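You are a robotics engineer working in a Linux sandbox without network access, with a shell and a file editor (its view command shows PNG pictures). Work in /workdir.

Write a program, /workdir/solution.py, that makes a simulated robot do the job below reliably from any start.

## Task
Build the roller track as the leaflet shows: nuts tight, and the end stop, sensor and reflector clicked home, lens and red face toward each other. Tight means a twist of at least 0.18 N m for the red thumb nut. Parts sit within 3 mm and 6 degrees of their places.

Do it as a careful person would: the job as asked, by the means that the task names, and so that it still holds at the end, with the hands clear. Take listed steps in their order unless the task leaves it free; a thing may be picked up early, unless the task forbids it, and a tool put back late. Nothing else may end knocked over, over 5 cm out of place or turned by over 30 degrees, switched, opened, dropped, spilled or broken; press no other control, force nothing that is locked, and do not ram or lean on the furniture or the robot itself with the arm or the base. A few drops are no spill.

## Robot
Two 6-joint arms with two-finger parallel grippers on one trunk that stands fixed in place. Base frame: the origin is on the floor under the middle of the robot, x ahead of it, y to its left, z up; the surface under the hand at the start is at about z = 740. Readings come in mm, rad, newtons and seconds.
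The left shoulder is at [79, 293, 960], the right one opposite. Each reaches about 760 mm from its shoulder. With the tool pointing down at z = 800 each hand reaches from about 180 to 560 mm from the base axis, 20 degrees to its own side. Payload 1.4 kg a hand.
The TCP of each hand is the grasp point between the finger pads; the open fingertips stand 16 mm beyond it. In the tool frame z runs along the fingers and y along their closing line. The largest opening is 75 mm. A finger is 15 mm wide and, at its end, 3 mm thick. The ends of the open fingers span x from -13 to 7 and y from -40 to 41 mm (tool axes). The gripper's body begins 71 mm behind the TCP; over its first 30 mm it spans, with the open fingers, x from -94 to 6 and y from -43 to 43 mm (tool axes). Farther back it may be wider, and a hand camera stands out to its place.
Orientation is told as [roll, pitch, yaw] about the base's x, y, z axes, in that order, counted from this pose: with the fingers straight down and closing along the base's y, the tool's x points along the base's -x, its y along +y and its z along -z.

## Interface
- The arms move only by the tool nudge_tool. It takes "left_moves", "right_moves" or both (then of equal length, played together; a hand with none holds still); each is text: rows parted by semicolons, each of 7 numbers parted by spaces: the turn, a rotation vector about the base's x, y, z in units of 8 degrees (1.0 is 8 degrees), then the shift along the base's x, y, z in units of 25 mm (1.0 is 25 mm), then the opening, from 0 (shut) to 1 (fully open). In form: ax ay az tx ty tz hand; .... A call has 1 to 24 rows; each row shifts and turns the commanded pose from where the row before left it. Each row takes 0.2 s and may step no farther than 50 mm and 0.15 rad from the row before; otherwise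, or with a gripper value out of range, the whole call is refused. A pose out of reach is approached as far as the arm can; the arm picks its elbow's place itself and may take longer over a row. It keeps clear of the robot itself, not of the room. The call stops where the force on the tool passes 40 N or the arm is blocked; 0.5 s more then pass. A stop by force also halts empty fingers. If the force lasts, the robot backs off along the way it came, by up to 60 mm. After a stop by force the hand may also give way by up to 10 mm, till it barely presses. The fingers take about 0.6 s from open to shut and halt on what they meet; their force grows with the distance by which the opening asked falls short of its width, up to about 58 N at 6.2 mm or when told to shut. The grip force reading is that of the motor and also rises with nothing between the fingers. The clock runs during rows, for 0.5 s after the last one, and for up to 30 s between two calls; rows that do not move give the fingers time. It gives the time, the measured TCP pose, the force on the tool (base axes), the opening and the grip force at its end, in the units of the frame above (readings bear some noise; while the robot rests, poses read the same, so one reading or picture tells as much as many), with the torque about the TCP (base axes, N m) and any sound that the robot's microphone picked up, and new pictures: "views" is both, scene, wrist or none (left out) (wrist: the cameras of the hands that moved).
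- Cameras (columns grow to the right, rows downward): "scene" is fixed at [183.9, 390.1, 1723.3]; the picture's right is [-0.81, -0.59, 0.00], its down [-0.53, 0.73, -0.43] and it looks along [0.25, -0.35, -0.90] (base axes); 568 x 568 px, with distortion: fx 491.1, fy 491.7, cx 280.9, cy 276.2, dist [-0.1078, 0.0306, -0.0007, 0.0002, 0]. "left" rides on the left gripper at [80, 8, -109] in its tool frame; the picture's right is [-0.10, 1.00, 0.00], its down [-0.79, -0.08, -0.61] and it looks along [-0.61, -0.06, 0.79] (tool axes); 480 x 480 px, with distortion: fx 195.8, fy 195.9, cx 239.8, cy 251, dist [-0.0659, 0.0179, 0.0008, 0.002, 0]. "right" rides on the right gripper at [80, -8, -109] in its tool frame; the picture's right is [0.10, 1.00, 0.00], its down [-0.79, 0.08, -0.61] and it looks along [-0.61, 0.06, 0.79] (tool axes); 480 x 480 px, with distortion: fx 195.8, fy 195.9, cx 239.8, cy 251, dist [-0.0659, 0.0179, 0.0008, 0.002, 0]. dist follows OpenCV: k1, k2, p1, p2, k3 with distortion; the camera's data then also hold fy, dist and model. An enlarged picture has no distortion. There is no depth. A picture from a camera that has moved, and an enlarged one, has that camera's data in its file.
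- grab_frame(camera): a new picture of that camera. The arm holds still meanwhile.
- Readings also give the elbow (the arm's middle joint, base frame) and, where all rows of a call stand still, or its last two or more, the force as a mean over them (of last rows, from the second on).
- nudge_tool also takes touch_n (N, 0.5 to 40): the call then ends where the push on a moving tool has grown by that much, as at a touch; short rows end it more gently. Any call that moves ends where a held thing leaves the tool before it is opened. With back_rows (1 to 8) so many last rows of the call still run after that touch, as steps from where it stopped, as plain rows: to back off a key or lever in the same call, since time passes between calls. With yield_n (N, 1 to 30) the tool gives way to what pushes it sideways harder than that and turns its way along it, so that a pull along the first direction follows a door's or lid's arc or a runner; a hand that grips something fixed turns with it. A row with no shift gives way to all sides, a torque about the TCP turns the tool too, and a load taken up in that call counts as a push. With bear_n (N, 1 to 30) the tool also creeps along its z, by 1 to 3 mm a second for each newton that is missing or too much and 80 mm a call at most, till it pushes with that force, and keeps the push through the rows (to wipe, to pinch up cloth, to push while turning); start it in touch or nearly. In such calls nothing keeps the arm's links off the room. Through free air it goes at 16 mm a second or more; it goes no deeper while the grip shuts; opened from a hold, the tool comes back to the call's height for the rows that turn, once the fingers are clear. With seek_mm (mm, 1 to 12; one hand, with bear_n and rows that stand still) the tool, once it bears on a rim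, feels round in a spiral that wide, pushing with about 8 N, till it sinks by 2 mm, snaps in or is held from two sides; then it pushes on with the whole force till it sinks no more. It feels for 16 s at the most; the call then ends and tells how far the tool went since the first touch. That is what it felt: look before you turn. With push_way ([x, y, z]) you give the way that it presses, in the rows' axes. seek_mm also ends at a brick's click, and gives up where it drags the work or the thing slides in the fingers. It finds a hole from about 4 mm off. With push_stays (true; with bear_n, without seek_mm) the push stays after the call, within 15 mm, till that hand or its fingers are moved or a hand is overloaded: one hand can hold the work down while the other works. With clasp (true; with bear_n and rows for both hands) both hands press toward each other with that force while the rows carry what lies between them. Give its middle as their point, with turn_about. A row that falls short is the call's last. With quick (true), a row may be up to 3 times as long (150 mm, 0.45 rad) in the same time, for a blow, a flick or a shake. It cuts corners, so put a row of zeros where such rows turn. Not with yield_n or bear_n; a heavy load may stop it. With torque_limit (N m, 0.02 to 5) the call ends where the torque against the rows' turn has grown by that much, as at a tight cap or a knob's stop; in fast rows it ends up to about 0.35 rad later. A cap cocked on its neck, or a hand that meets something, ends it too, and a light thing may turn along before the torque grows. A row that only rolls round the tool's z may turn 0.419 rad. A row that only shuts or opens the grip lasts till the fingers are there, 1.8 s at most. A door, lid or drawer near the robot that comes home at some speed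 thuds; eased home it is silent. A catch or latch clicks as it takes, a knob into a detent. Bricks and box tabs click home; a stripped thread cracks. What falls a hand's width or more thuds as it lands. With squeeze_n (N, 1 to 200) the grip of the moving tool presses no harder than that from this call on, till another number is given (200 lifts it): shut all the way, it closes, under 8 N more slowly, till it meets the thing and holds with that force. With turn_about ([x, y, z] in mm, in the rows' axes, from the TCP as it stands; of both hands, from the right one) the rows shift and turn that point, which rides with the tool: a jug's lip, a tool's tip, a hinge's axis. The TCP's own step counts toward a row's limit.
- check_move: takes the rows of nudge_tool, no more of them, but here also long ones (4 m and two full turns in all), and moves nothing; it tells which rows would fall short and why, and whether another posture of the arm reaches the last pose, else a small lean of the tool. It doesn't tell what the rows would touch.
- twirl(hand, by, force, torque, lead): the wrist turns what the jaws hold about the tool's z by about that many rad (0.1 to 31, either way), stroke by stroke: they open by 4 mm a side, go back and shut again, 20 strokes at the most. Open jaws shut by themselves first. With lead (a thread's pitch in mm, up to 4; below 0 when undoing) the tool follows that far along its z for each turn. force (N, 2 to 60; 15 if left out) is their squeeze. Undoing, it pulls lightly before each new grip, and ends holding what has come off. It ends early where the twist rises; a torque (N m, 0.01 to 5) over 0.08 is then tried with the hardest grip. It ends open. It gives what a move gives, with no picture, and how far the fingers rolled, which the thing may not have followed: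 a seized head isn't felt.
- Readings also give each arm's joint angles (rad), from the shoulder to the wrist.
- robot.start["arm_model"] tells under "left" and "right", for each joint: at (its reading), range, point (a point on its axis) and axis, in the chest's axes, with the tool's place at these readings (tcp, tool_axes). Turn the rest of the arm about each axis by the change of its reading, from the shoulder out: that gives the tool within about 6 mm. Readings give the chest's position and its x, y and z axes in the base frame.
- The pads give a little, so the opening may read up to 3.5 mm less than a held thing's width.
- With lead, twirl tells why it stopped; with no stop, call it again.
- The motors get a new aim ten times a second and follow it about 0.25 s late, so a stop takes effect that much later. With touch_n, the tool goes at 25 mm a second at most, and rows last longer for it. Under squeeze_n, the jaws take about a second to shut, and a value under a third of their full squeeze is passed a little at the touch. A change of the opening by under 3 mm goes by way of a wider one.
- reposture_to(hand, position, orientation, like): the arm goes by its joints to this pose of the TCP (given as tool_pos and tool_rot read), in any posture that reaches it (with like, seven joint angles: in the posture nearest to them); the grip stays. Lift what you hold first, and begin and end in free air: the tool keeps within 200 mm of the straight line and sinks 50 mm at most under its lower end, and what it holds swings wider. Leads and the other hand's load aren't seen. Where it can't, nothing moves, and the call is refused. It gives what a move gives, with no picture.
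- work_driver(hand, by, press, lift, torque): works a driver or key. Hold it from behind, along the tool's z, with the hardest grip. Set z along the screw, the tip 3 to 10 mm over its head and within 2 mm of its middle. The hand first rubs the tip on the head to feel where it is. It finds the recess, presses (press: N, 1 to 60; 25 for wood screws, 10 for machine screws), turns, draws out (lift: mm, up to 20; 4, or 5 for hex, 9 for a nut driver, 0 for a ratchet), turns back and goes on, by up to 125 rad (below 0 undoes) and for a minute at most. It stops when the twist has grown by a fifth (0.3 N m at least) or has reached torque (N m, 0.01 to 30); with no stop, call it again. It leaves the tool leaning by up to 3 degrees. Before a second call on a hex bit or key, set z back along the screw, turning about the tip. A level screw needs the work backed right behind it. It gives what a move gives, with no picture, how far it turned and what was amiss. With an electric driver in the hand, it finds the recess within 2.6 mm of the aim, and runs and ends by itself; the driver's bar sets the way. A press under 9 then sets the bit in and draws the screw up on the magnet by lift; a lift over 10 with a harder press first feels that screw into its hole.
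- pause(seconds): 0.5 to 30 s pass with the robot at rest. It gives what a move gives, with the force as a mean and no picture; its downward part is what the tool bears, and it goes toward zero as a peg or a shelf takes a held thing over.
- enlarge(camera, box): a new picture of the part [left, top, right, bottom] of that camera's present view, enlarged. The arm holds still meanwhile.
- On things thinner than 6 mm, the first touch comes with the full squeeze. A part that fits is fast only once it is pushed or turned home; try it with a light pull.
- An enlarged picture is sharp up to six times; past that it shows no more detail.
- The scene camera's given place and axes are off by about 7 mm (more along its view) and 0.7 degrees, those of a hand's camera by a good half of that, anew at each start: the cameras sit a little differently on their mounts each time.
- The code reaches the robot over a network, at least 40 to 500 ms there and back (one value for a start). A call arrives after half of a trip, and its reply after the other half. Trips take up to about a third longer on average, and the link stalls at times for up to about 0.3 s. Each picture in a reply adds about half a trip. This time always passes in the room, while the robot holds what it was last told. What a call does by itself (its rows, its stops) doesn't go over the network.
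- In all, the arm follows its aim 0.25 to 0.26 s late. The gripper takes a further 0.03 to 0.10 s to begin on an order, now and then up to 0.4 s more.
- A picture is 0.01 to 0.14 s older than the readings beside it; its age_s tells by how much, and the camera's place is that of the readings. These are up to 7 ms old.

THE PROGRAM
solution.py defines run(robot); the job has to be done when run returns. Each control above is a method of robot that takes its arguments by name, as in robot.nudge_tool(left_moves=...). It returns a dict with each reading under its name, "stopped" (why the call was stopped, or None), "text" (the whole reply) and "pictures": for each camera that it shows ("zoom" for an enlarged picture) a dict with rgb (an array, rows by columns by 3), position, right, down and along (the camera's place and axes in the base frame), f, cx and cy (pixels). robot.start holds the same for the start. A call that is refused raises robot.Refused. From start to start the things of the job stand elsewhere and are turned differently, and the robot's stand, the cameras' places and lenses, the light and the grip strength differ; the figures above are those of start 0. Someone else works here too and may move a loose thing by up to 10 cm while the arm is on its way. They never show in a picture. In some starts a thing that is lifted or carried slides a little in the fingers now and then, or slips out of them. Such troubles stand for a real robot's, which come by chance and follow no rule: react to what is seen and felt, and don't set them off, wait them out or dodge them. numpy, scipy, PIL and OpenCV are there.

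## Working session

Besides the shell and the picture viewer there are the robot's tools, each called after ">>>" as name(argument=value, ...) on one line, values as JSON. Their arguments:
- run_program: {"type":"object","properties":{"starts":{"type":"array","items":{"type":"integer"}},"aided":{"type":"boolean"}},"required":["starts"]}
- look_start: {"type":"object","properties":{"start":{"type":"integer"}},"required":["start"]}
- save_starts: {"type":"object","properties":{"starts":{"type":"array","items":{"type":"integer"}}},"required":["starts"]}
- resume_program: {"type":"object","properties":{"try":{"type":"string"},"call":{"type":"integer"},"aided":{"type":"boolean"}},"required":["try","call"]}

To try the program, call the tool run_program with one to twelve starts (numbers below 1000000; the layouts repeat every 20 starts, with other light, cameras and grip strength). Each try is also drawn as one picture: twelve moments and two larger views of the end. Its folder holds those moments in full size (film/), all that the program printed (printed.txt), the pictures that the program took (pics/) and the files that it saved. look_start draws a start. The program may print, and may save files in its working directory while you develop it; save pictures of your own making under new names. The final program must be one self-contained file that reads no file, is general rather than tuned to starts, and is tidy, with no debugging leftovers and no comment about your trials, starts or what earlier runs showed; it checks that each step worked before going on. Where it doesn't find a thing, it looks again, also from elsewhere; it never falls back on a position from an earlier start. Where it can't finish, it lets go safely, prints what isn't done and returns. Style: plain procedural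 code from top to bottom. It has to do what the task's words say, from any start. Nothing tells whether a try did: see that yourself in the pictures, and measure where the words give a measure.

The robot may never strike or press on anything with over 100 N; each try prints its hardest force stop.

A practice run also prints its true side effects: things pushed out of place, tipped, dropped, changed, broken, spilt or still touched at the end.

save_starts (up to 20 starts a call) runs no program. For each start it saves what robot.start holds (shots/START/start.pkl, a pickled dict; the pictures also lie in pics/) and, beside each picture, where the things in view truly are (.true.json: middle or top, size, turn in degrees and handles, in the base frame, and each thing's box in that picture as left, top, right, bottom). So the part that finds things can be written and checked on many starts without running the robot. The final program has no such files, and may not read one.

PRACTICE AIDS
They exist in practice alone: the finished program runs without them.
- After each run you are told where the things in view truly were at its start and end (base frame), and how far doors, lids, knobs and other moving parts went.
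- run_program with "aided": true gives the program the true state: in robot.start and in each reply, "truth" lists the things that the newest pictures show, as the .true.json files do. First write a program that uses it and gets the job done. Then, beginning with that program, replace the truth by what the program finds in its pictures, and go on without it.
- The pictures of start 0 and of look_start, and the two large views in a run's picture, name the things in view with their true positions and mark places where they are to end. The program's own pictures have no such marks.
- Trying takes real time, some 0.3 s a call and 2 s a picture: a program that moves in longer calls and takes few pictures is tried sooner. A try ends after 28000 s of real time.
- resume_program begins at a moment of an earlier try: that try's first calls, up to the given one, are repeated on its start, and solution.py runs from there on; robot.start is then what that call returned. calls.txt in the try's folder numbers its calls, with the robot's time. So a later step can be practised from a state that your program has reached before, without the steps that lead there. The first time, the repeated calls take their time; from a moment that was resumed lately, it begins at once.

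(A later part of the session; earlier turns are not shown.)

```bash
cd /workdir && cat src/g_survey.py src/h_plan.py
```

```text
# ---------------------------------------------------------------- finding things

MAP_X, MAP_Y, MAP_CELL = np.arange(240, 1000, 2.5), np.arange(-760, 760, 2.5), 2.5
SURVEY = ((372, 270, 1075, 0, 20, 0), (400, 190, 980, -40, 5, -25), (450, 170, 920, -5, 30, -50), (350, 180, 930, -25, 30, 25),
          (480, 290, 960, -25, 0, -70), (460, 380, 980, -10, 25, 30), (380, 440, 990, 5, 15, -15))


# For each kind: the colours and the height of its top, that top's size, and the turns to try.
KINDS = {'plate': ((GREY,), 12, (339, 215), (0, 180)),
         'holder': ((WOOD,), 6, (190, 70), (0, 180)),
         'cradle': ((WOOD, ORANGE, GREY), 20, (256, 124), (0,)),
         'rail': ((BLUE,), 22, (280, 18), (0,)),
         'strip': ((YELLOW,), 8, (280, 17), (0,)),
         'nut': ((RED,), 10, (24, 24), (0,)),
         'sensor': ((YELLOW,), 66, (22, 22), (0, 30, 60))}
MODELS = {'plate': plate_model(), 'holder': holder_model(), 'cradle': cradle_model(), 'rail': rail_model(),
          'strip': strip_model(), 'nut': nut_model(), 'sensor': sensor_model(), 'stop': stop_model(),
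          'reflector': reflector_model(), 'steel': roller_model(GREY), 'orange': roller_model(ORANGE)}
LOOSE = ('rail 1', 'rail 2', 'strip 1', 'strip 2', 'sensor', 'nut 1', 'nut 2', 'nut 3', 'nut 4')


def kind_of(name):
    return name.split()[0]


def riders(name):
    return [thing for thing in things() if frames[thing]['parent'] == name]


def unhidden(view):
    """A mask of the pixels that no arm hides."""
    if 'unhidden' not in view:
        grid = np.stack(np.meshgrid(*(np.arange(2, size, 5) for size in view['size'])), -1)
        hidden = cast_rays(rays(view, grid).reshape(-1, 3), view['bodies'])[3].reshape(grid.shape[:2]) >= 0
        view['unhidden'] = cv2.resize(1 - cv2.dilate(hidden.astype(np.uint8), np.ones((3, 3))), tuple(view['size'].tolist()))
    return view['unhidden']


def unexplained(view, colours):
    """A mask of the pixels that show neither an arm nor a known thing of these colours."""
    mask = unhidden(view).copy()
    for thing in things():
        pixels = pixels_of(view, thing, frames[thing]['model']['points'][::3])
        if len(pixels) and frames[thing]['model']['colours'] & set(colours):
            outline = cv2.convexHull(np.round(pixels).astype(np.int32))
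            cv2.fillConvexPoly(mask, outline, 0)
            cv2.polylines(mask, [outline], True, 0, 5)
    return mask.astype(np.float32)


def top_view(views, colours, height):
    """A map of how much the views agree to see these colours at a height above the table."""
    cells = np.stack([*np.meshgrid(MAP_X[::4], MAP_Y[::4], indexing='ij'), np.zeros((len(MAP_X) // 4, len(MAP_Y) // 4))], -1)
    cells += (1.5 * MAP_CELL, 1.5 * MAP_CELL, where('table')[2, 3] + height)
    total, weights = 0, 0
    for view in views:
        camera = where(view['frame'])
        seen = apply(inverse(camera), cells)
        pixels = project(view, seen)
        usable = inside(view, pixels, 2) & (seen[..., 2] > 0.4 * np.linalg.norm(seen, axis=2))
        sharpness = ((camera[2, 3] - cells[..., 2]) / (seen ** 2).sum(2) * 300) ** 2
        weight = cv2.erode(usable.astype(np.uint8), np.ones((3, 3))) * np.minimum(sharpness, 0.6)
        weight, pixels = (cv2.resize(a.astype(np.float32), None, fx=4, fy=4) for a in (weight, pixels))
        weight = weight * lookup(unexplained(view, colours), pixels)
        total = total + weight * lookup(view['maps'][list(colours)].max(0), pixels)
        weights = weights + weight
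    return total / (weights + 0.02)


def map_cells(T, length, width):
    """The cells of the map within a rectangle round the pose T."""
    x, y = MAP_X[:, None] - T[0, 3], MAP_Y[None] - T[1, 3]
    return (np.abs(x * T[0, 0] + y * T[1, 0]) < length / 2) & (np.abs(x * T[0, 1] + y * T[1, 1]) < width / 2)


def best_rectangle(image, length, width, rim):
    """The score and pose of the rectangle that is fullest inside and emptiest round its rim."""
    best = 0.0, np.eye(4)
    half = int(np.hypot(length / 2 + rim, width / 2 + rim) / MAP_CELL) + 1
    x, y = MAP_CELL * np.mgrid[-half:half + 1, -half:half + 1]
    for yaw in np.arange(0, 180, 3 if length > 5 * width else 6 if length > width else 180):
        c, s = rot_z(yaw)[:2, 0]
        outside = np.maximum(np.abs(x * c + y * s) - length / 2, np.abs(y * c - x * s) - width / 2)
        core, ring = ramp(outside, 1.5, -1.5), (outside > 2) & (outside < rim)
        score = cv2.filter2D(image, -1, (core / core.sum() - ring / ring.sum()).astype(np.float32), borderType=cv2.BORDER_CONSTANT)
        i, j = np.unravel_index(score.argmax(), score.shape)
        if score[i, j] > best[0]:
            best = score[i, j], shift(MAP_X[i], MAP_Y[j]) @ rot_z(yaw)
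    return best


def best_views(views, name, count):
    """Those views that show a thing largest."""
    points, sizes = frames[name]['model']['points'][::5], []
    for view in views:
        pixels = pixels_of(view, name, points)
        pixels = pixels[inside(view, pixels)]
        shown = lookup(unhidden(view), pixels[None]).sum() / len(points) if len(pixels) else 0
        eye = where(view['frame'])[:3, 3] - where(name)[:3, 3]
        sizes.append(shown * eye[2] / (eye @ eye))
    return [views[k] for k in np.argsort(sizes)[::-1][:count] if sizes[k] > max(sizes) / count]


def agreement(views, names):
    """How much of the things' outlines their best views confirm."""
    fits = [try_fit(view, name) for name in names for view in best_views(views, name, 3)]
    return sum(fit['share'] * fit['count'] for fit in fits) / (5 + sum(fit['count'] for fit in fits))


def lay(name, pose):
    """Enters a thing as lying on the table, roughly at this pose."""
    put(name, 'table', pose, LYING, MODELS[kind_of(name)])
    if name == 'plate':
        doubt(name, (15, 15, 0, 0, 0, 0.06))
    if name == 'sensor':
        doubt(name, (0, 0, 3, 0, 0, 0.2))
    if name == 'holder' and 'stop' not in frames:
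        put('stop', name, shift(65, 0, 6) @ rot_z(90), (0.5, 0.5, 0.3, 0.02, 0.02, 0.02), MODELS['stop'])
        put('reflector', name, shift(-70, 0, 6) @ rot_z(-90), (0.5, 0.5, 0.3, 0.02, 0.02, 0.04), MODELS['reflector'])


def find(name, views, near=None):
    """Looks for a thing on the table, anywhere or near a place, and measures it in the views."""
    colours, height, (length, width), turns = KINDS[kind_of(name)]
    if name in frames:
        frames[name]['model'] = None
    image = top_view(views, colours, height)
    if near is not None:
        image *= map_cells(near, length + 260, length + 260)
    note('map', name, image)
    for _ in range(3):
        score, pose = best_rectangle(image, length, width, 8 + width / 6)
        if score < 0.15:
            break
        scores = []
        for turn in turns:
            lay(name, pose @ rot_z(turn))
            scores.append(agreement(views, [name] + riders(name)))
        note('candidate', name, score, pose, scores)
        if max(scores) > 0.5:
            lay(name, pose @ rot_z(turns[np.argmax(scores)]))
            for thing in [name] + riders(name):
                for view in best_views(views, thing, 14 if thing == 'plate' else 6):
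                    measure(view, thing, view['frame'])
            return True
        frames[name]['model'] = None
        image *= ~map_cells(pose, length, width + 10)
    return False


def find_rollers(views):
    """Tells the rollers in the cradle by their colour."""
    orange = top_view(views, (ORANGE,), 22)
    poses = [shift(x, 0, 20.3) @ rot_z(90) for x in CRADLE_NOTCHES]
    order = np.argsort([-orange[map_cells(where('cradle') @ pose, 80, 10)].mean() for pose in poses])
    names = ['orange 1', 'orange 2'] + [f'steel {k}' for k in range(1, 6)]
    for name, notch in zip(names, order):
        put(name, 'cradle', poses[notch], (0.6, 2, 0.2, 0.003, 0.001, 0.01), MODELS[kind_of(name)])
    for name in names:
        for view in best_views(views, name, 2):
            measure(view, name, view['frame'])


def find_table(views):
    green = cv2.morphologyEx((top_view(views, (GREEN,), 0) > 0.6).astype(np.uint8), cv2.MORPH_OPEN, np.ones((7, 7)))
    outline = max(cv2.findContours(green, cv2.RETR_EXTERNAL, cv2.CHAIN_APPROX_SIMPLE)[0], key=cv2.contourArea)
    frames['table']['model'] = table_model(cv2.boxPoints(cv2.minAreaRect(outline))[:, ::-1] * MAP_CELL + (MAP_X[0], MAP_Y[0]))


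def survey(hands=HANDS, aside=0):
    """Views of the whole table."""
    views = []
    for x, y, z, heading, pitch, roll in SURVEY:
        follow({hand: route(hand, tool_pose((x - aside, (y + aside) * SIDE[hand], z), heading * SIDE[hand], pitch + aside / 3,
                                            roll * SIDE[hand])) for hand in hands})
        views += [snap(hand) for hand in hands]
    return views


def find_everything():
    for aside in (0, 30):
        views = survey(HANDS, aside)
        for view in views[:4]:
            measure_fingers(view)
        if 'plate' in things() or find('plate', views):
            find_table(views)
            for name in ('holder', 'cradle') + LOOSE:
                if name not in things() and find(name, views) and name == 'cradle':
                    find_rollers(views)
        missing = [name for name in ('plate', 'holder', 'cradle') + LOOSE if name not in things()]
        if not missing:
            return
    raise Trouble('not found: ' + ', '.join(missing))


# ---------------------------------------------------------------- planning grips and places

def clearance(model, points):
    """About the least distance from the points to a model; below zero inside it."""
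    least = 1e3
    for solid in model['solids']:
        near = points[((points - solid['centre']) ** 2).sum(1) < (solid['reach'] + 45) ** 2]
        if len(near) and 'planes' in solid:
            least = min(least, (near @ solid['planes'][:, :3].T + solid['planes'][:, 3]).max(1).min())
        elif len(near):
            along = (near - solid['centre']) @ solid['axis']
            out = np.linalg.norm(near - solid['centre'] - along[:, None] * solid['axis'], axis=1)
            least = min(least, np.maximum(np.abs(along) - solid['half'], out - solid['radius']).min())
    return least


def room(model, T, but=()):
    """How near a model at the pose T comes to each thing round it."""
    points, gaps = apply(T, model['points'][::4]), {}
    for name in things():
        if name not in but:
            pose, shape = where(name), frames[name]['model']
            theirs = apply(pose, shape['points'][::4])
            if np.all(theirs.min(0) < points.max(0) + 45) and np.all(theirs.max(0) > points.min(0) - 45):
                gaps[name] = min(clearance(shape, apply(inverse(pose), points)), clearance(model, apply(inverse(T), theirs)))
    return gaps


def hand_room(T, opening, but, lift=90):
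    """How near the hand comes to each thing on its way down to the tool pose T."""
    model = gripper_model(opening)
    gaps = {'table': apply(T, model['points'])[:, 2].min() - where('table')[2, 3]}
    for height in np.arange(0, lift + 1, 30):
        for name, distance in room(model, shift(0, 0, height) @ T, but).items():
            gaps[name] = min(distance, gaps.get(name, 1e3))
    return gaps


def make_grip(point, turn, pitch, back, width, final=False, cost=0.0, lean=0, spare=6):
    """A way to hold a thing at a point of it, which lies by back beyond the TCP."""
    pose = shift(*point) @ rot_z(turn) @ rot_x(lean) @ rot_y(-pitch) @ TOOL_DOWN @ shift(0, 0, -back)
    return {'pose': pose, 'width': width, 'opening': width + 2 * spare, 'final': final, 'cost': cost + (pitch / 50) ** 2}


def bar_grips(height, back):
    """Across a rail or strip; the final ones leave a hole in sight of the hand's camera."""
    grips = [make_grip((-30 * way, 0, height), 90 - 90 * way, pitch, back, 16, True) for way in (1, -1) for pitch in (0, 10, 20, 30)]
    return grips + [make_grip((x, 0, height), turn, pitch, back, 16, cost=0.5 + abs(x) / 40)
                    for x in (0, 30, -30, 60, -60) for turn in (0, 180) for pitch in (0, 15, 30, 40, 50)]


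def rail_grips():
    """Rails that are too far to take across are fetched by a tooth, with the fingers in its notches."""
    return bar_grips(22, 6) + [make_grip((x, 0, 32), turn, pitch, 13, 25.8, cost=1 + abs(x) / 40, spare=1.3)
                               for x in NOTCHES[1:] - 16 for turn in (90, -90) for pitch in range(0, 66, 5)]


def strip_grips():
    return bar_grips(8, 12) + [make_grip((-30 * way, 0, 7), 90 - 90 * way, 0, 14.5, 16, True, (lean / 14) ** 2, lean, 4)
                               for way in (1, -1) for lean in (-20, -15, -8, 8, 15, 20)]


def nut_grips():
    return [make_grip((0, 0, 9.5), turn, pitch, 11, 25.4, pitch == 0) for turn in range(0, 360, 15) for pitch in (0, 15, 30, 40, 47, 52)]


def roller_grips():
    return [make_grip((0, 0, 0), turn, pitch, 10, 18, True, spare=3.5) for turn in (0, 180) for pitch in (0, 10, 20, 30, 40)]


def post_grips(point, widths):
    """Round the head of a standing thing, whose widths across the four ways of closing are given."""
    return [make_grip(point, turn + skew, pitch, 6, width * (1 + abs(skew) / 90), pitch <= 30 and not skew, abs(skew) / 10, spare=7)
            for turn, width in widths.items() for pitch in (0, 10, 20, 30, 45, 55, 65, 72) for skew in (0, 15, -15, 30, -30)]


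GRIPS = {'rail': rail_grips(), 'strip': strip_grips(), 'nut': nut_grips(), 'steel': roller_grips(), 'orange': roller_grips(),
         'sensor': post_grips((-1, 0, 66), {0: 19.2, 180: 19.2, 90: 23, -90: 23}),
         'reflector': post_grips((0.5, 0, 68), {0: 22.8, 180: 22.8, 90: 10.7, -90: 10.7}),
         'stop': post_grips((0, 0, 48), {0: 8, 180: 8})}


def hold_costs(hand, poses, grips, lift):
    """For each pose of a thing and each grip, how awkward it is to hold the thing there and to lift it."""
    tools = np.array(poses)[:, None] @ np.array([grip['pose'] for grip in grips])
    return np.maximum(strain(hand, tools), strain(hand, shift(0, 0, lift) @ tools)) + [grip['cost'] / 2 for grip in grips]


def holdable(name, pose, grip, margin=0.5):
    return min(hand_room(pose @ grip['pose'], grip['opening'], [name]).values()) > margin


def holds(name, poses, lift, final, most):
    """The best ways to hold a thing at any of these poses, as (cost, hand, grip, pose)."""
    grips = [grip for grip in GRIPS[kind_of(name)] if grip['final'] or not final]
    options = []
    for hand in HANDS:
        costs = hold_costs(hand, poses, grips, lift)
        options += [(costs[:, k].min(), hand, grip, poses[costs[:, k].argmin()]) for k, grip in enumerate(grips)]
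    found = []
    for option in sorted(options, key=lambda option: option[0]):
        if option[0] < np.inf and len(found) < most and holdable(name, option[3], option[2]):
            found.append(option)
    return found


def direct_plan(name, endings, pose=None):
    """The hand and grip that take a thing from where it lies straight to one of the endings, or None."""
    pose = where(name) if pose is None else pose
    costs = [2 * cost + hold_costs(hand, [pose], [grip], 25)[0, 0] for cost, hand, grip, _ in endings]
    for k in np.argsort(costs):
        if costs[k] < np.inf and holdable(name, pose, endings[k][2]):
            return endings[k][1:3]
    return None


def on_the_table(model, pose, margin=20):
    points = apply(inverse(where('table')) @ pose, model['points'][::4]) * (1, 1, 0) - (0, 0, 15)
    planes = frames['table']['model']['solids'][0]['planes']
    return (points @ planes[:, :3].T + planes[:, 3])[:, np.abs(planes[:, 2]) < 0.5].max() < -margin


def spots(name):
    """Poses in which a thing might be set down."""
    level, turns = where('table')[2, 3], range(0, 360, 15)
    poses = [shift(x, y, level) @ rot_z(turn) for x in range(310, 620, 20) for y in range(-560, 561, 20) for turn in turns]
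    if kind_of(name) == 'rail':
        poses += [where('plate') @ shift(-5, y, PLATE_TOP) @ rot_z(turn) for y in (0, 15, -15) for turn in (0, 180)]
    return np.array(poses)


def free_spot(name, pose, keep_out):
    """Whether a thing can lie at this pose, well clear of others and of the bodies in keep_out."""
    model = frames[name]['model']
    if any(clearance(shape, apply(inverse(T) @ pose, model['points'][::4])) < 30 for shape, T in keep_out):
        return False
    if pose[2, 3] > where('table')[2, 3] + 5:
        return min(room(model, shift(0, 0, 20) @ pose, [name]).values(), default=1e3) > 12
    return on_the_table(model, pose) and min(room(model, pose, [name]).values(), default=1e3) > 22


def best_spot(name, beginnings, endings, keep_out=()):
    """The hand, grip and spot to set a thing down with one of the beginnings, so that one of the endings can take it up."""
    poses, firsts, seconds = spots(name), [], []
    for options, costs in ((beginnings, firsts), (endings, seconds)):
        costs += [cost + hold_costs(hand, poses, [grip], 25)[:, 0] for cost, hand, grip, _ in options]
    firsts, seconds = np.array(firsts), np.array(seconds)
    totals = firsts.min(0) + seconds.min(0) + np.linalg.norm(poses[:, :3, 3] - where(name)[:3, 3], axis=1) / 400
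    tested = {}
    for k in np.argsort(totals)[:np.isfinite(totals).sum()]:
        key = (*poses[k, :3, 3], round(yaw_of(poses[k])) % 180 if kind_of(name) in ('rail', 'strip') else 0)
        if key not in tested:
            tested[key] = free_spot(name, poses[k], keep_out)
        _, hand, grip, _ = beginnings[firsts[:, k].argmin()]
        if tested[key] and holdable(name, poses[k], grip) and holdable(name, poses[k], endings[seconds[:, k].argmin()][2]):
            return hand, grip, poses[k]
    return None
```

```bash
cd /workdir && cat src/i_handle.py src/j_steps.py src/z_dev.py dev/s3.py
```

```text
# ---------------------------------------------------------------- taking up and setting down

def look(hand, *names):
    """Measures things with a hand's camera.  Tells whether the last one is as expected (None if out of sight)."""
    view = snap(hand)
    return [measure(view, name) for name in names][-1]


def face_forward(hand, name):
    """Finds which way the sensor's lens or the reflector's red face looks."""
    view = zoom(snap(hand), name, frames[name]['model']['points'])
    start, parent, scores = frames[name]['pose'], frames[name]['parent'], {}
    for turn in range(0, 360, 30) if view else ():
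        put(name, parent, start @ rot_z(turn), (2, 2, 1, 0.01, 0.01, 0.15))
        fit = try_fit(view, name)
        scores[turn] = likeness(view, frames[name]['model'], fit['pose']) + 0.2 * fit['share']
    note('facing', name, scores)
    put(name, parent, start @ rot_z(max(scores, key=scores.get, default=0)), (2, 2, 1, 0.01, 0.01, 0.15))
    if not (view and measure(view, name)):
        raise Trouble(f'the {name} cannot be made out')


def find_again(hand, name):
    """Looks for a thing that is not where it was: from here, from higher up, then over the whole table."""
    last = where(name)
    views = [snap(hand)]
    follow({hand: line(hand, where(hand), raised(hand, where(hand), 70))})
    views.append(snap(hand))
    if not (find(name, views, last) or find(name, survey([hand])) or find(name, survey())):
        raise Trouble(f'the {name} is lost')


def check_place(hand, name):
    if not look(hand, name):
        find_again(hand, name)
        raise Trouble(f'the {name} had moved')


def fingertips(T):
    return apply(T, [(x, 0, 16) for x in (-5.3, 5.7)])


def take_up(hand, name, grip):
    """Takes a thing up and measures how it sits in the fingers."""
    def goal(height):
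        return shift(0, 0, height) @ where(name) @ grip['pose']

    over = apply(where(name), frames[name]['model']['points'])[:, 2].max() + 5 - fingertips(goal(0))[:, 2].min()
    leeway = (grip['opening'] - grip['width']) / 2
    travel(hand, raised(hand, goal(0), over + 35), grip['opening'])
    check_place(hand, name)
    slide(hand, goal(over))
    check_place(hand, name)
    settle(hand, goal(over), [(0, 0, 12)], max(0.9, leeway / 3))
    slide(hand, goal(0), 8)
    settle(hand, goal(0), [(0, 0, 12)], 1.5, upright=1, tries=3)
    note('miss', name, gap(inverse(goal(0)) @ where(hand), np.eye(4)))
    set_fingers({hand: 0})
    note('width', name, arms[hand]['width'])
    if not -5 < arms[hand]['width'] - grip['width'] < 4:
        set_fingers({hand: grip['opening']})
        slide(hand, raised(hand, where(hand), over + 20))
        raise Trouble(f'the fingers missed the {name}')
    tie(name, hand)
    arms[hand].update(holds=name, grip=grip)
    doubt(name, (1.5, 1.5, 1.5, 0.03, 0.03, 0.03))
    slide(hand, raised(hand, where(hand), 25), 8)
    look_at_held(hand)


def look_at_held(hand, *others):
    """Measures other things and then the held thing, which may have slid."""
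    name, view = arms[hand]['holds'], snap(hand)
    for thing in others:
        measure(view, thing)
    for slid in (0.2, 5):
        doubt(name, slid * np.array([1, 0.2, 1, 0.004, 0.03, 0.004]))
        if measure(view, name):
            note('held', name, relative(name, hand))
            return
    raise Trouble(f'the {name} is not in the fingers')


def tool_for(hand, pose, height=0):
    """The tool's pose that has the held thing so high over this pose."""
    return shift(0, 0, height) @ pose @ inverse(relative(arms[hand]['holds'], hand))


def let_go(hand, parent):
    name = arms[hand]['holds']
    relax([hand])
    set_fingers({hand: arms[hand]['grip']['opening']})
    tie(name, parent)
    arms[hand]['holds'] = None
    doubt(name, (1, 1, 1, 0.01, 0.01, 0.01))
    slide(hand, raised(hand, where(hand), 45), 10)


def set_down(hand, pose):
    name = arms[hand]['holds']
    travel(hand, raised(hand, tool_for(hand, pose), 40))
    look_at_held(hand, 'plate')
    slide(hand, tool_for(hand, pose, 4))
    slide(hand, tool_for(hand, pose), 4, force=-2 * UP)
    note('landed', name, gap(where(name), pose))
    let_go(hand, 'table')
    lay(name, inverse(where('table')) @ pose)
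    if not look(hand, name):
        find_again(hand, name)


# ---------------------------------------------------------------- the leaflet's steps

STUDS = [(x, y) for y in (STUD_Y, -STUD_Y) for x in both(STUD_X)]
TWIRL_REACH = 475.0


def reach_to(point):
    return min(np.hypot(point[0] - 60, point[1] - y) for y in both(300))


def plate_goal():
    """The nearest place of the plate where a hand can turn a nut on each stud."""
    for pull in range(0, 260, 5):
        goal = shift(-pull, 0, 0) @ where('plate')
        if max(reach_to(apply(goal, (*stud, 0))) for stud in STUDS) < TWIRL_REACH:
            break
    return goal


def draw_plate(goal):
    """Draws the plate over the table by its two near studs."""
    start, grips = where('plate'), {}
    for hand in HANDS:
        options = [make_grip((-SIDE[hand] * STUD_X, -STUD_Y, 48), 90, pitch, 6, 6, spare=10) for pitch in range(10, 50, 5)]
        grips[hand] = options[hold_costs(hand, [start, goal], options, 40).sum(0).argmin()]['pose']
    for height in (70, 35, 0):
        follow({hand: route(hand, shift(0, 0, height) @ where('plate') @ grips[hand]) for hand in HANDS}, 36 if height > 50 else 12, 26)
        for hand in HANDS:
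            if not look(hand, 'plate'):
                raise Trouble('the plate is not where it was')
    set_fingers({hand: 0 for hand in HANDS})
    pushes = {hand: push_for(hand, 7 * unit(goal[:3, 3] - start[:3, 3])) for hand in HANDS}
    for _ in range(12):
        now = where('plate')
        left = gap(goal, now)
        note('plate', left)
        if left[:3] @ unit(goal[:3, 3] - start[:3, 3]) < 5:
            break
        aim = nudged(now, left * min(1, 40 / np.linalg.norm(left[:2])))
        held = {hand: relative(hand, 'plate') for hand in HANDS}
        paths = {hand: line(hand, where(hand), aim @ inverse(now) @ where(hand)) for hand in HANDS}
        follow(paths, 6, pushes=pushes)
        pushes = {hand: pushes[hand] + 0.6 * (paths[hand][-1] - true_joints(hand)) for hand in HANDS}
        moved = np.mean([where(hand)[:3, 3] - (now @ held[hand])[:3, 3] for hand in HANDS], axis=0)
        lay('plate', inverse(where('table')) @ shift(*moved[:2]) @ now)
        for hand in HANDS:
            look(hand, 'plate')
    relax(HANDS)
    set_fingers({hand: 26 for hand in HANDS})
    relax(HANDS)
    follow({hand: line(hand, where(hand), raised(hand, where(hand), 70)) for hand in HANDS}, 12)
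    lay('plate', frames['plate']['pose'])
    for hand in HANDS:
        look(hand, 'plate')


def park(name, endings, keep_out=()):
    beginnings = holds(name, [where(name)], 20, False, 8)
    plan = beginnings and best_spot(name, beginnings, endings, keep_out)
    if not plan:
        raise Trouble(f'no way to fetch the {name}')
    hand, grip, spot = plan
    take_up(hand, name, grip)
    set_down(hand, spot)


def clear_way(model, T, but):
    for name, distance in room(model, T, but).items():
        if name in LOOSE and distance < 15:
            park(name, [(0, hand, grip, None) for hand in HANDS for grip in GRIPS[kind_of(name)] if grip['final']], [(model, T)])


def bring_plate():
    goal = plate_goal()
    swept = new_model()
    corners = [(x, y, z) for x in both(170) for y in both(108) for z in (0, 100)]
    add_hull(swept, np.vstack([apply(T, corners) for T in (where('plate'), goal)]), GREY)
    swept['points'] = np.vstack([apply(T, MODELS['plate']['points']) for T in (where('plate'), goal)])
    clear_way(swept, np.eye(4), ['plate'])
    draw_plate(goal)


def fetch(name, places, lift):
    """Takes a thing up so that it can go to one of its places on the plate; returns the hand and that place."""
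    for _ in range(4):
        endings = holds(name, [where('plate') @ place for place in places], lift, True, 30)
        plan = direct_plan(name, endings)
        if plan:
            hand, grip = plan
            take_up(hand, name, grip)
            return hand, min(places, key=lambda place: strain(hand, tool_for(hand, where('plate') @ place)))
        park(name, endings)
    raise Trouble(f'the {name} does not come within reach')


def misses(name, place, points):
    """How far points of a thing are from where they belong, in the plate's axes."""
    return apply(relative(name, 'plate'), points) - apply(place, points)


def line_up(hand, place, points, height, tolerance):
    """Holds the thing so high over its place on the plate that the points are over theirs."""
    name = arms[hand]['holds']
    for _ in range(4):
        goal = tool_for(hand, where('plate') @ place, height)
        if np.linalg.norm(gap(goal, where(hand))[:3]) > 6:
            slide(hand, goal)
        settle(hand, goal, apply(relative(name, hand), points), tolerance)
        look_at_held(hand, 'plate')
        miss = misses(name, place, points) - height * UP
        note('line', name, height, miss)
        if np.linalg.norm(miss * (1, 1, 0.3), axis=1).max() < 1.3 * tolerance:
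            return


def nearest(kind):
    """The loose thing of a kind that is easiest to reach."""
    return min((name for name in things(kind) if name not in session['fitted']), key=lambda name: reach_to(where(name)[:3, 3]))


import pickle, time, traceback, os
np.set_printoptions(precision=2, suppress=True, linewidth=200)
DEV = {'calls': 0, 'log': [], 'time': 0, 'pics': 0, 'last': None, 'out': None}
def say(*a):
    line = f"{DEV['calls']:4d} {DEV['time']:6.1f} " + ' '.join(str(x) for x in a)
    if DEV['out']: DEV['out'].write(line + '\n'); DEV['out'].flush()
def dev_overlay(view, name, fit):
    if DEV['last'] is None or DEV['last'][0] is not view:
        dev_flush()
        DEV['last'] = [view, cv2.resize(view['rgb'].astype(np.uint8)[..., ::-1], (720, 720), interpolation=cv2.INTER_CUBIC), DEV['pics']]
        DEV['pics'] += 1
    im, k = DEV['last'][1], 720 / view['size'][0]
    if name in frames and frames[name]['model']:
        pts = edge_samples(view, frames[name]['model'], fit['pose'], surroundings(view, name), 6)[0]
        for x, y in np.round((project(view, apply(fit['pose'], pts)) + .5) * k - .5).astype(int):
            if 0 <= x < 720 and 0 <= y < 720: im[y:y + 2, x:x + 2] = (0, 255, 0) if fit['share'] >= 0.6 and fit['support'] >= 0.3 else (255, 0, 255)
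    return DEV['last'][2]
def dev_flush():
    if DEV['last'] is not None:
        os.makedirs('ov', exist_ok=True); cv2.imwrite(f"ov/{DEV['last'][2]:04d}.jpg", DEV['last'][1], [cv2.IMWRITE_JPEG_QUALITY, 85])
def note(kind, *a):
    if not DEV['out'] or kind == 'map': return
    if kind == 'fit':
        view, name, fit = a
        if 'fitted' in session:
            say('  fit', name, 'ov%d' % dev_overlay(view, name, fit), 'share %.2f sup %.2f n %d surprise %.1f slack %d' % (fit['share'], fit['support'], fit['count'], fit['surprise'], fit['slack']))
    elif kind == 'reply':
        if a[0]['stopped']: say('STOPPED', a[0]['stopped'])
    elif kind == 'arrive':
        hand, before, goal, pushes = a; arm = arms[hand]
        DEV['log'].append((DEV['calls'], hand, before, goal, true_joints(hand), arm['aim'].copy(), arm['read'].copy(), arm['way'].copy(), bool(pushes)))
        say('  arrive', hand[0], 'push' if pushes else 'free', 'move', np.round(gap(forward(hand, goal), forward(hand, before))[:3]), 'off', gap(where(hand), forward(hand, goal))[:3], 'dq', np.round(1000 * (true_joints(hand) - goal)).astype(int), 'F', arm['force'])
    elif kind == 'held': say(kind, a[0], a[1][:3, 3], np.round(Rotation.from_matrix(a[1][:3, :3]).as_euler('xyz', degrees=True), 1))
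    elif kind == 'candidate': say(kind, a[0], '%.2f' % a[1], a[2][:2, 3], np.array(a[3]))
    else: say(kind, *[np.round(x, 2).tolist() if isinstance(x, np.ndarray) else x for x in a])
def checkpoint(label):
    if DEV['out']:
        say('CHECKPOINT', label); os.makedirs('ck', exist_ok=True)
        slim = {k: {**f, 'model': (f['model'] if k == 'table' else bool(f['model']))} for k, f in frames.items()}
        pickle.dump((slim, arms, {k: v for k, v in session.items() if k != 'robot'}, DEV['calls']), open(f"ck/{DEV['calls']}.pkl", 'wb'))
def dev_load(path):
    f, a, s, calls = pickle.load(open(path, 'rb'))
    frames.clear(); frames.update({k: {**v, 'model': v['model'] if k == 'table' else MODELS[kind_of(k)] if v['model'] else None} for k, v in f.items()})
    arms.update(a); session.update(s); DEV['calls'] = calls
class Counted:
    def __init__(s, robot): s.robot, s.start = robot, robot.start
    def __getattr__(s, k):
        def f(**kw):
            r = getattr(s.robot, k)(**kw); DEV['calls'] += 1; DEV['time'] = r.get('time_s', DEV['time'])
            if k not in ('nudge_tool', 'grab_frame', 'enlarge') or set(kw) - {'left_moves', 'right_moves', 'camera', 'box'} or any(w in r['text'].lower() for w in ('sound', 'click', 'thud', 'heard')): say('CALL', k, {a: b for a, b in kw.items() if 'moves' not in a}, '->', r['stopped'], '|', ' / '.join(l for l in r['text'].split('\n') if not l.startswith(('left_', 'right_', 'chest', 'time_s')))[:600], [x for x in r if not x.startswith(('left_', 'right_', 'chest')) and x not in ('time_s', 'text', 'stopped', 'pictures')])
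            return r
        return f
def dev_run(robot, main, resume=None):
    DEV['out'] = open('log.txt', 'w'); t = time.time()
    robot = Counted(robot)
    try:
        if resume:
            dev_load(resume); session['robot'] = robot
        main(robot)
    except Exception:
        say(traceback.format_exc()); print(traceback.format_exc()[-700:])
    dev_flush(); pickle.dump(DEV['log'], open('arrive.pkl', 'wb')); print('real %.0f s' % (time.time() - t))
def stairs(hand):
    arm=arms[hand]; base=arm['aim'].copy(); r0=arm['read'].copy(); off=np.zeros(6)
    for way,n in ((1,14),(-1,24),(1,18)):
        for k in range(n):
            off=off+way*STICTION/6
            play({hand: rows_for(hand,[base+off]*2)})
            say('stair',np.round(1000*off).astype(int),np.round(1000*(arm['read']-r0),1))
def main(robot):
    begin(robot); find_everything(); session['fitted'] = []
    checkpoint('surveyed')
    bring_plate()
    checkpoint('plate')
    name = nearest('rail'); y,z=STUD_Y,PLATE_TOP
    holes = [(x, 0, 0) for x in both(STUD_X)]
    entry = STUD_TOP - z
    hand, place = fetch(name, [shift(0, y, z) @ rot_z(turn) for turn in (0, 180)], entry + 8)
    travel(hand, tool_for(hand, where('plate') @ place, entry+25))
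    look_at_held(hand,'plate')
    checkpoint(name + ' held')
    stairs(hand)
    for off,mode in (((0,0),'plain'),((0,0),'plain'),((1,0),'plain'),((0,1.2),'plain'),((2,0),'seek'),((0,2),'seek'),((-2,-2),'seek'),((0,0),'seek')):
        say('TRIAL',off,mode)
        line_up(hand, shift(*off)@place, holes, entry+4, 0.7)
        slide(hand, tool_for(hand, where('plate') @ shift(*off)@place, entry - 5), 3, force=-2 * UP)
        look_at_held(hand,'plate'); m=misses(name,place,holes); note('pressed',m)
        if mode=='seek' and m[:,2].max()>entry-3:
            bear(hand,8,seek_mm=4)
            look_at_held(hand,'plate'); note('sought',misses(name,place,holes),arms[hand]['force'])
            play({hand: rows_for(hand,[arms[hand]['aim']]*3)}); note('after',misses(name,place,holes),arms[hand]['force'])
        h=misses(name,place,holes)[:,2].mean()
        slide(hand, shift(0,0,entry+12-h)@where(hand), 6)
        look_at_held(hand,'plate'); note('lifted',misses(name,place,holes))
def run(robot): dev_run(robot, main)
```

```bash
cd /workdir && grep -v -e arrive -e ' fit ' -e stair runs/014_start12/log.txt | cut -c1-330 | head -150; ls runs/014_start12
```

```text
  21   34.5 candidate plate 0.78 [552.5 -32.5] [0.77 0.97]
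  21   34.5 candidate holder 0.86 [ 432.5 -337.5] [0.63 0.95]
  21   34.5 candidate cradle 0.84 [400.  312.5] [0.59]
  21   34.5 candidate rail 1 0.50 [562.5 365. ] [0.91]
  21   34.5 candidate rail 2 0.36 [692.5 320. ] [0.95]
  21   34.5 candidate strip 1 0.88 [ 525. -350.] [0.96]
  21   34.5 candidate strip 2 0.67 [ 677.5 -397.5] [0.83]
  21   34.5 candidate sensor 0.79 [ 325.  -147.5] [0.82 0.82 0.46]
  21   34.5 candidate nut 1 0.83 [ 330.  -492.5] [0.87]
  21   34.5 candidate nut 2 0.83 [ 337.5 -370. ] [0.81]
  21   34.5 candidate nut 3 0.82 [ 342.5 -200. ] [0.89]
  21   34.5 candidate nut 4 0.81 [ 605. -360.] [0.83]
  21   34.5 CHECKPOINT surveyed
  29   59.0 miss strip 1 [-0.3, -0.21, 0.66, -0.0, 0.03, 0.01]
  30   60.5 width strip 1 15.1
  32   62.9 held strip 1 [-30.41   0.33  17.25] [179.2  -2.1  -0.1]
  35   73.3 held strip 1 [-30.31   0.4   17.57] [179.   -2.1   0.1]
  37   77.8 landed strip 1 [-1.13, -0.52, 1.9, -0.0, 0.0, 0.0]
  49   99.2 miss sensor [-1.64, -0.12, -2.02, 0.01, -0.01, -0.01]
  50  100.8 width sensor 22.1
  52  103.2 held sensor [ 1.29  1.52 74.23] [179.4  -1.8 -90.5]
  54  109.7 held sensor [ 1.1   1.68 73.79] [179.7  -2.  -90.8]
  56  114.6 landed sensor [-0.2, -0.37, 0.18, 0.0, -0.0, -0.0]
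  65  130.7 miss nut 3 [0.44, -0.61, -0.8, 0.0, 0.0, 0.0]
  66  132.3 width nut 3 23.8
  68  134.7 held nut 3 [-0.85  0.67 22.41] [179.7   0.2 149.9]
  70  138.9 held nut 3 [-1.14  0.79 22.66] [179.6   0.3 149.9]
  72  143.2 landed nut 3 [-3.11, 0.48, -1.92, 0.0, 0.01, -0.0]
  86  164.3 plate [-99.75, -0.31, -0.76, 0.0, -0.0, -0.0]
  89  167.3 plate [-74.7, -0.4, -1.0, 0.0, -0.0, 0.01]
  92  172.1 plate [-42.47, -0.23, -1.19, 0.0, -0.0, 0.02]
  95  176.8 plate [-7.72, 0.39, -1.34, 0.0, -0.0, 0.02]
  98  180.1 plate [-1.22, 0.29, -1.4, 0.0, -0.0, 0.01]
 104  188.9 CHECKPOINT plate
 110  206.2 miss rail 1 [0.16, -0.27, -0.57, 0.0, -0.0, -0.01]
 111  207.8 width rail 1 15.7
 113  210.1 held rail 1 [-14.39   1.27  40.  ] [179.9  30.1   0.3]
 115  216.7 held rail 1 [-14.4    1.25  40.01] [179.9  30.    0.3]
 115  216.7 CHECKPOINT rail 1 held
 171  294.9 TRIAL (0, 0) plain
 177  302.0 held rail 1 [-14.31   0.98  39.66] [179.9  29.8   0.3]
 177  302.0 line rail 1 62.0 [[-5.3, 0.07, -4.13], [-5.3, -0.97, -3.77]]
 183  310.1 held rail 1 [-14.38   0.92  39.66] [179.9  29.7   0.3]
 183  310.1 line rail 1 62.0 [[-1.81, -2.03, -3.66], [-1.81, -2.36, -1.57]]
 188  316.6 held rail 1 [-14.47   0.9   39.71] [179.9  29.7   0.3]
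 188  316.6 line rail 1 62.0 [[-0.36, -1.75, -3.53], [-0.36, -2.4, -2.23]]
 192  321.7 held rail 1 [-14.49   0.86  39.77] [179.9  29.7   0.3]
 192  321.7 line rail 1 62.0 [[0.01, -0.95, -1.55], [0.02, -0.38, 0.2]]
 194  324.6 held rail 1 [-14.48   0.85  39.83] [179.9  29.7   0.3]
 194  324.6 pressed [[-1.51, 0.21, 46.13], [-1.5, -0.87, 46.72]]
 196  327.8 held rail 1 [-14.47   0.81  39.76] [179.9  29.7   0.3]
 196  327.8 lifted [[-2.16, -1.28, 67.23], [-2.16, -2.27, 68.36]]
 196  327.8 TRIAL (0, 0) plain
 202  335.9 held rail 1 [-14.48   0.76  39.7 ] [179.9  29.6   0.3]
 202  335.9 line rail 1 62.0 [[0.16, -0.14, -2.57], [0.16, -0.37, -2.13]]
 204  338.8 held rail 1 [-14.47   0.75  39.71] [180.   29.6   0.3]
 204  338.8 pressed [[-1.4, -0.84, 46.47], [-1.4, -0.91, 47.7]]
 206  342.1 held rail 1 [-14.45   0.72  39.64] [180.   29.6   0.3]
 206  342.1 lifted [[-1.5, -0.63, 68.91], [-1.5, -0.78, 70.19]]
 206  342.1 TRIAL (1, 0) plain
 212  350.1 held rail 1 [-14.45   0.67  39.64] [180.   29.6   0.3]
 212  350.1 line rail 1 62.0 [[1.18, 2.05, 1.99], [1.18, 2.48, 0.15]]
 215  353.9 held rail 1 [-14.49   0.69  39.75] [180.   29.6   0.3]
 215  353.9 line rail 1 62.0 [[0.84, 0.86, 2.61], [0.85, 1.06, 1.62]]
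 220  360.3 held rail 1 [-14.5    0.66  39.76] [180.   29.6   0.3]
 220  360.3 line rail 1 62.0 [[-0.02, -0.86, -3.14], [-0.02, -0.83, -2.4]]
 225  366.7 held rail 1 [-14.5    0.64  39.75] [180.   29.6   0.3]
 225  366.7 line rail 1 62.0 [[0.27, -1.71, 0.94], [0.27, -0.97, 1.26]]
 227  370.0 held rail 1 [-14.51   0.64  39.73] [180.   29.6   0.3]
 227  370.0 pressed [[-1.51, 0.35, 46.36], [-1.51, -1.12, 47.28]]
 229  373.2 held rail 1 [-14.5    0.64  39.63] [180.   29.6   0.3]
 229  373.2 lifted [[-1.92, -0.38, 69.46], [-1.91, -1.6, 70.4]]
 229  373.2 TRIAL (0, 1.2) plain
 233  378.5 held rail 1 [-14.49   0.59  39.67] [-180.    29.6    0.3]
 233  378.5 line rail 1 62.0 [[0.51, -0.91, -0.15], [0.51, -0.73, 0.72]]
 238  384.9 held rail 1 [-14.5    0.59  39.67] [-180.    29.6    0.3]
 238  384.9 line rail 1 62.0 [[0.81, -0.63, -0.3], [0.82, -1.3, 1.23]]
 243  391.4 held rail 1 [-14.48   0.58  39.68] [-180.    29.6    0.3]
 243  391.4 line rail 1 62.0 [[0.19, 0.09, -1.0], [0.21, -0.49, 1.87]]
 245  394.8 held rail 1 [-14.47   0.54  39.6 ] [-180.    29.6    0.3]
 245  394.8 pressed [[-1.56, -0.75, 43.34], [-1.56, -0.57, 44.44]]
 247  398.2 held rail 1 [-14.45   0.53  39.54] [-180.    29.6    0.3]
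 247  398.2 lifted [[-1.52, -0.7, 69.0], [-1.51, -0.59, 69.92]]
 247  398.2 TRIAL (2, 0) seek
 253  406.2 held rail 1 [-14.45   0.52  39.57] [-180.    29.6    0.4]
 253  406.2 line rail 1 62.0 [[0.77, 0.23, 1.0], [0.77, 1.0, 1.59]]
 258  412.6 held rail 1 [-14.43   0.52  39.57] [-180.    29.6    0.4]
 258  412.6 line rail 1 62.0 [[-0.25, -0.83, 0.99], [-0.23, 0.31, 3.38]]
 263  419.1 held rail 1 [-14.45   0.5   39.58] [-180.    29.6    0.4]
 263  419.1 line rail 1 62.0 [[-0.48, -0.85, -1.25], [-0.47, -1.38, 1.34]]
 268  425.8 held rail 1 [-14.48   0.51  39.56] [-180.    29.5    0.3]
 268  425.8 line rail 1 62.0 [[0.46, 0.63, 0.66], [0.47, 0.16, 2.31]]
 270  429.1 held rail 1 [-14.51   0.49  39.55] [-180.    29.5    0.3]
 270  429.1 pressed [[2.73, -1.01, 58.24], [2.73, -0.86, 58.34]]
 271  447.3 CALL nudge_tool {'bear_n': 8, 'push_way': [0.005440297520044401, -0.003240444818046262, -0.9999799511391588], 'seek_mm': 4} -> None | left joints allow a turn about the tool's z of: [1.047, -3.142] / the left tool went since the first touch: [0.2, -0.5, -0.5] ["left joints allow a turn about the tool's z of", 'the le
 272  447.3 held rail 1 [-11.69   0.56  40.07] [-179.9   34.1    0.2]
 272  447.3 sought [[3.67, 1.03, 58.71], [3.67, 0.52, 58.62]] [0.5, 0.2, 8.5]
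 273  449.8 after [[3.69, 1.06, 58.79], [3.69, 0.54, 58.68]] [-0.8, 0.7, 8.9]
 275  451.5 held rail 1 [-11.71   0.56  40.02] [-180.    34.     0.2]
 275  451.5 lifted [[0.43, -4.01, 58.43], [0.43, -3.37, 60.07]]
 275  451.5 TRIAL (0, 2) seek
 281  459.6 held rail 1 [-11.82   0.57  40.  ] [-180.    33.7    0.2]
 281  459.6 line rail 1 62.0 [[-0.23, -5.64, -3.78], [-0.22, -4.2, -3.36]]
 286  466.0 held rail 1 [-11.9    0.55  40.  ] [-179.9   33.6    0.3]
 286  466.0 line rail 1 62.0 [[-1.87, -2.24, -4.91], [-1.87, -1.89, -3.24]]
 291  472.4 held rail 1 [-11.99   0.54  40.03] [-179.9   33.6    0.3]
 291  472.4 line rail 1 62.0 [[-1.93, -1.21, -6.31], [-1.93, -1.41, -4.53]]
 296  478.8 held rail 1 [-12.02   0.53  40.02] [-179.9   33.6    0.3]
 296  478.8 line rail 1 62.0 [[-2.52, -1.1, -3.4], [-2.51, -1.46, -1.71]]
 298  481.5 held rail 1 [-12.2    0.54  39.95] [-179.9   33.1    0.3]
 298  481.5 pressed [[-1.95, -0.32, 28.01], [-1.95, -0.94, 29.37]]
 300  485.3 held rail 1 [-12.32   0.57  40.01] [-179.9   33.     0.3]
 300  485.3 lifted [[-2.51, -0.55, 54.37], [-2.45, -1.1, 59.91]]
 300  485.3 TRIAL (-2, -2) seek
 305  491.8 held rail 1 [-12.35   0.56  39.92] [-179.9   32.9    0.3]
 305  491.8 line rail 1 62.0 [[0.43, 2.8, -7.56], [0.45, 2.28, -4.48]]
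 311  500.1 held rail 1 [-12.49   0.5   39.85] [-179.9   32.6    0.3]
 311  500.1 line rail 1 62.0 [[-0.31, -4.47, -3.63], [-0.28, -3.46, 0.37]]
 316  506.5 held rail 1 [-12.55   0.5   39.86] [-179.9   32.6    0.3]
 316  506.5 line rail 1 62.0 [[-2.14, 0.8, -2.31], [-2.06, -0.45, 3.87]]
 321  513.0 held rail 1 [-12.57   0.49  39.87] [-179.9   32.6    0.3]
 321  513.0 line rail 1 62.0 [[-0.6, -2.99, -0.11], [-0.56, -1.25, 3.66]]
 323  516.4 held rail 1 [-12.58   0.44  39.9 ] [-180.    32.7    0.3]
 323  516.4 pressed [[-3.27, -4.03, 58.57], [-3.27, -4.28, 58.42]]
 324  534.5 CALL nudge_tool {'bear_n': 8, 'push_way': [0.003511597432380313, -0.0019672298910731172, -0.9999918993122037], 'seek_mm': 4} -> None | left joints allow a turn about the tool's z of: [1.047, -3.142] / the left tool went since the first touch: [0.7, -0.5, -0.6] ["left joints allow a turn about the tool's z of", 'the l
 325  534.5 held rail 1 [-11.1    0.48  40.16] [-179.7   36.     0.1]
 325  534.5 sought [[-1.25, -0.55, 59.97], [-1.22, -3.46, 57.89]] [2.0, -0.4, 10.3]
 326  536.9 after [[-1.25, -0.55, 59.97], [-1.22, -3.46, 57.89]] [1.8, -0.4, 10.4]
 328  538.7 held rail 1 [-10.33   0.45  40.22] [-179.9   36.4    0.3]
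 328  538.7 lifted [[-2.18, -1.1, 58.84], [-2.17, -3.25, 58.71]]
 328  538.7 TRIAL (0, 0) seek
 333  545.1 held rail 1 [-10.22   0.4   40.23] [-179.9   36.5    0.4]
 333  545.1 line rail 1 62.0 [[-3.14, -3.18, -3.41], [-3.14, -3.25, -3.79]]
 339  553.2 held rail 1 [-10.16   0.36  40.18] [-179.9   36.5    0.4]
 339  553.2 line rail 1 62.0 [[-3.29, -3.3, -3.39], [-3.29, -3.39, -3.55]]
 344  559.5 held rail 1 [-10.13   0.36  40.18] [-179.9   36.5    0.4]
 344  559.5 line rail 1 62.0 [[-3.34, -3.18, -3.44], [-3.34, -3.38, -3.53]]
 349  565.9 held rail 1 [-10.12   0.35  40.19] [-179.9   36.5    0.4]
 349  565.9 line rail 1 62.0 [[-3.38, -3.11, -3.41], [-3.38, -3.18, -3.63]]
 351  568.9 held rail 1 [-8.25  0.36 40.32] [-179.6   39.8    0.2]
 351  568.9 pressed [[-1.81, 0.61, 25.94], [-0.97, -1.09, 46.31]]
 353  572.5 held rail 1 [-8.43  0.38 40.3 ] [-179.7   39.2    0.2]
 353  572.5 lifted [[-2.84, 0.18, 26.36], [-1.95, -1.35, 47.42]]
arrive.pkl
calls.txt
ck
film
film.png
log.txt
ov
pics
printed.txt
solution.py
```

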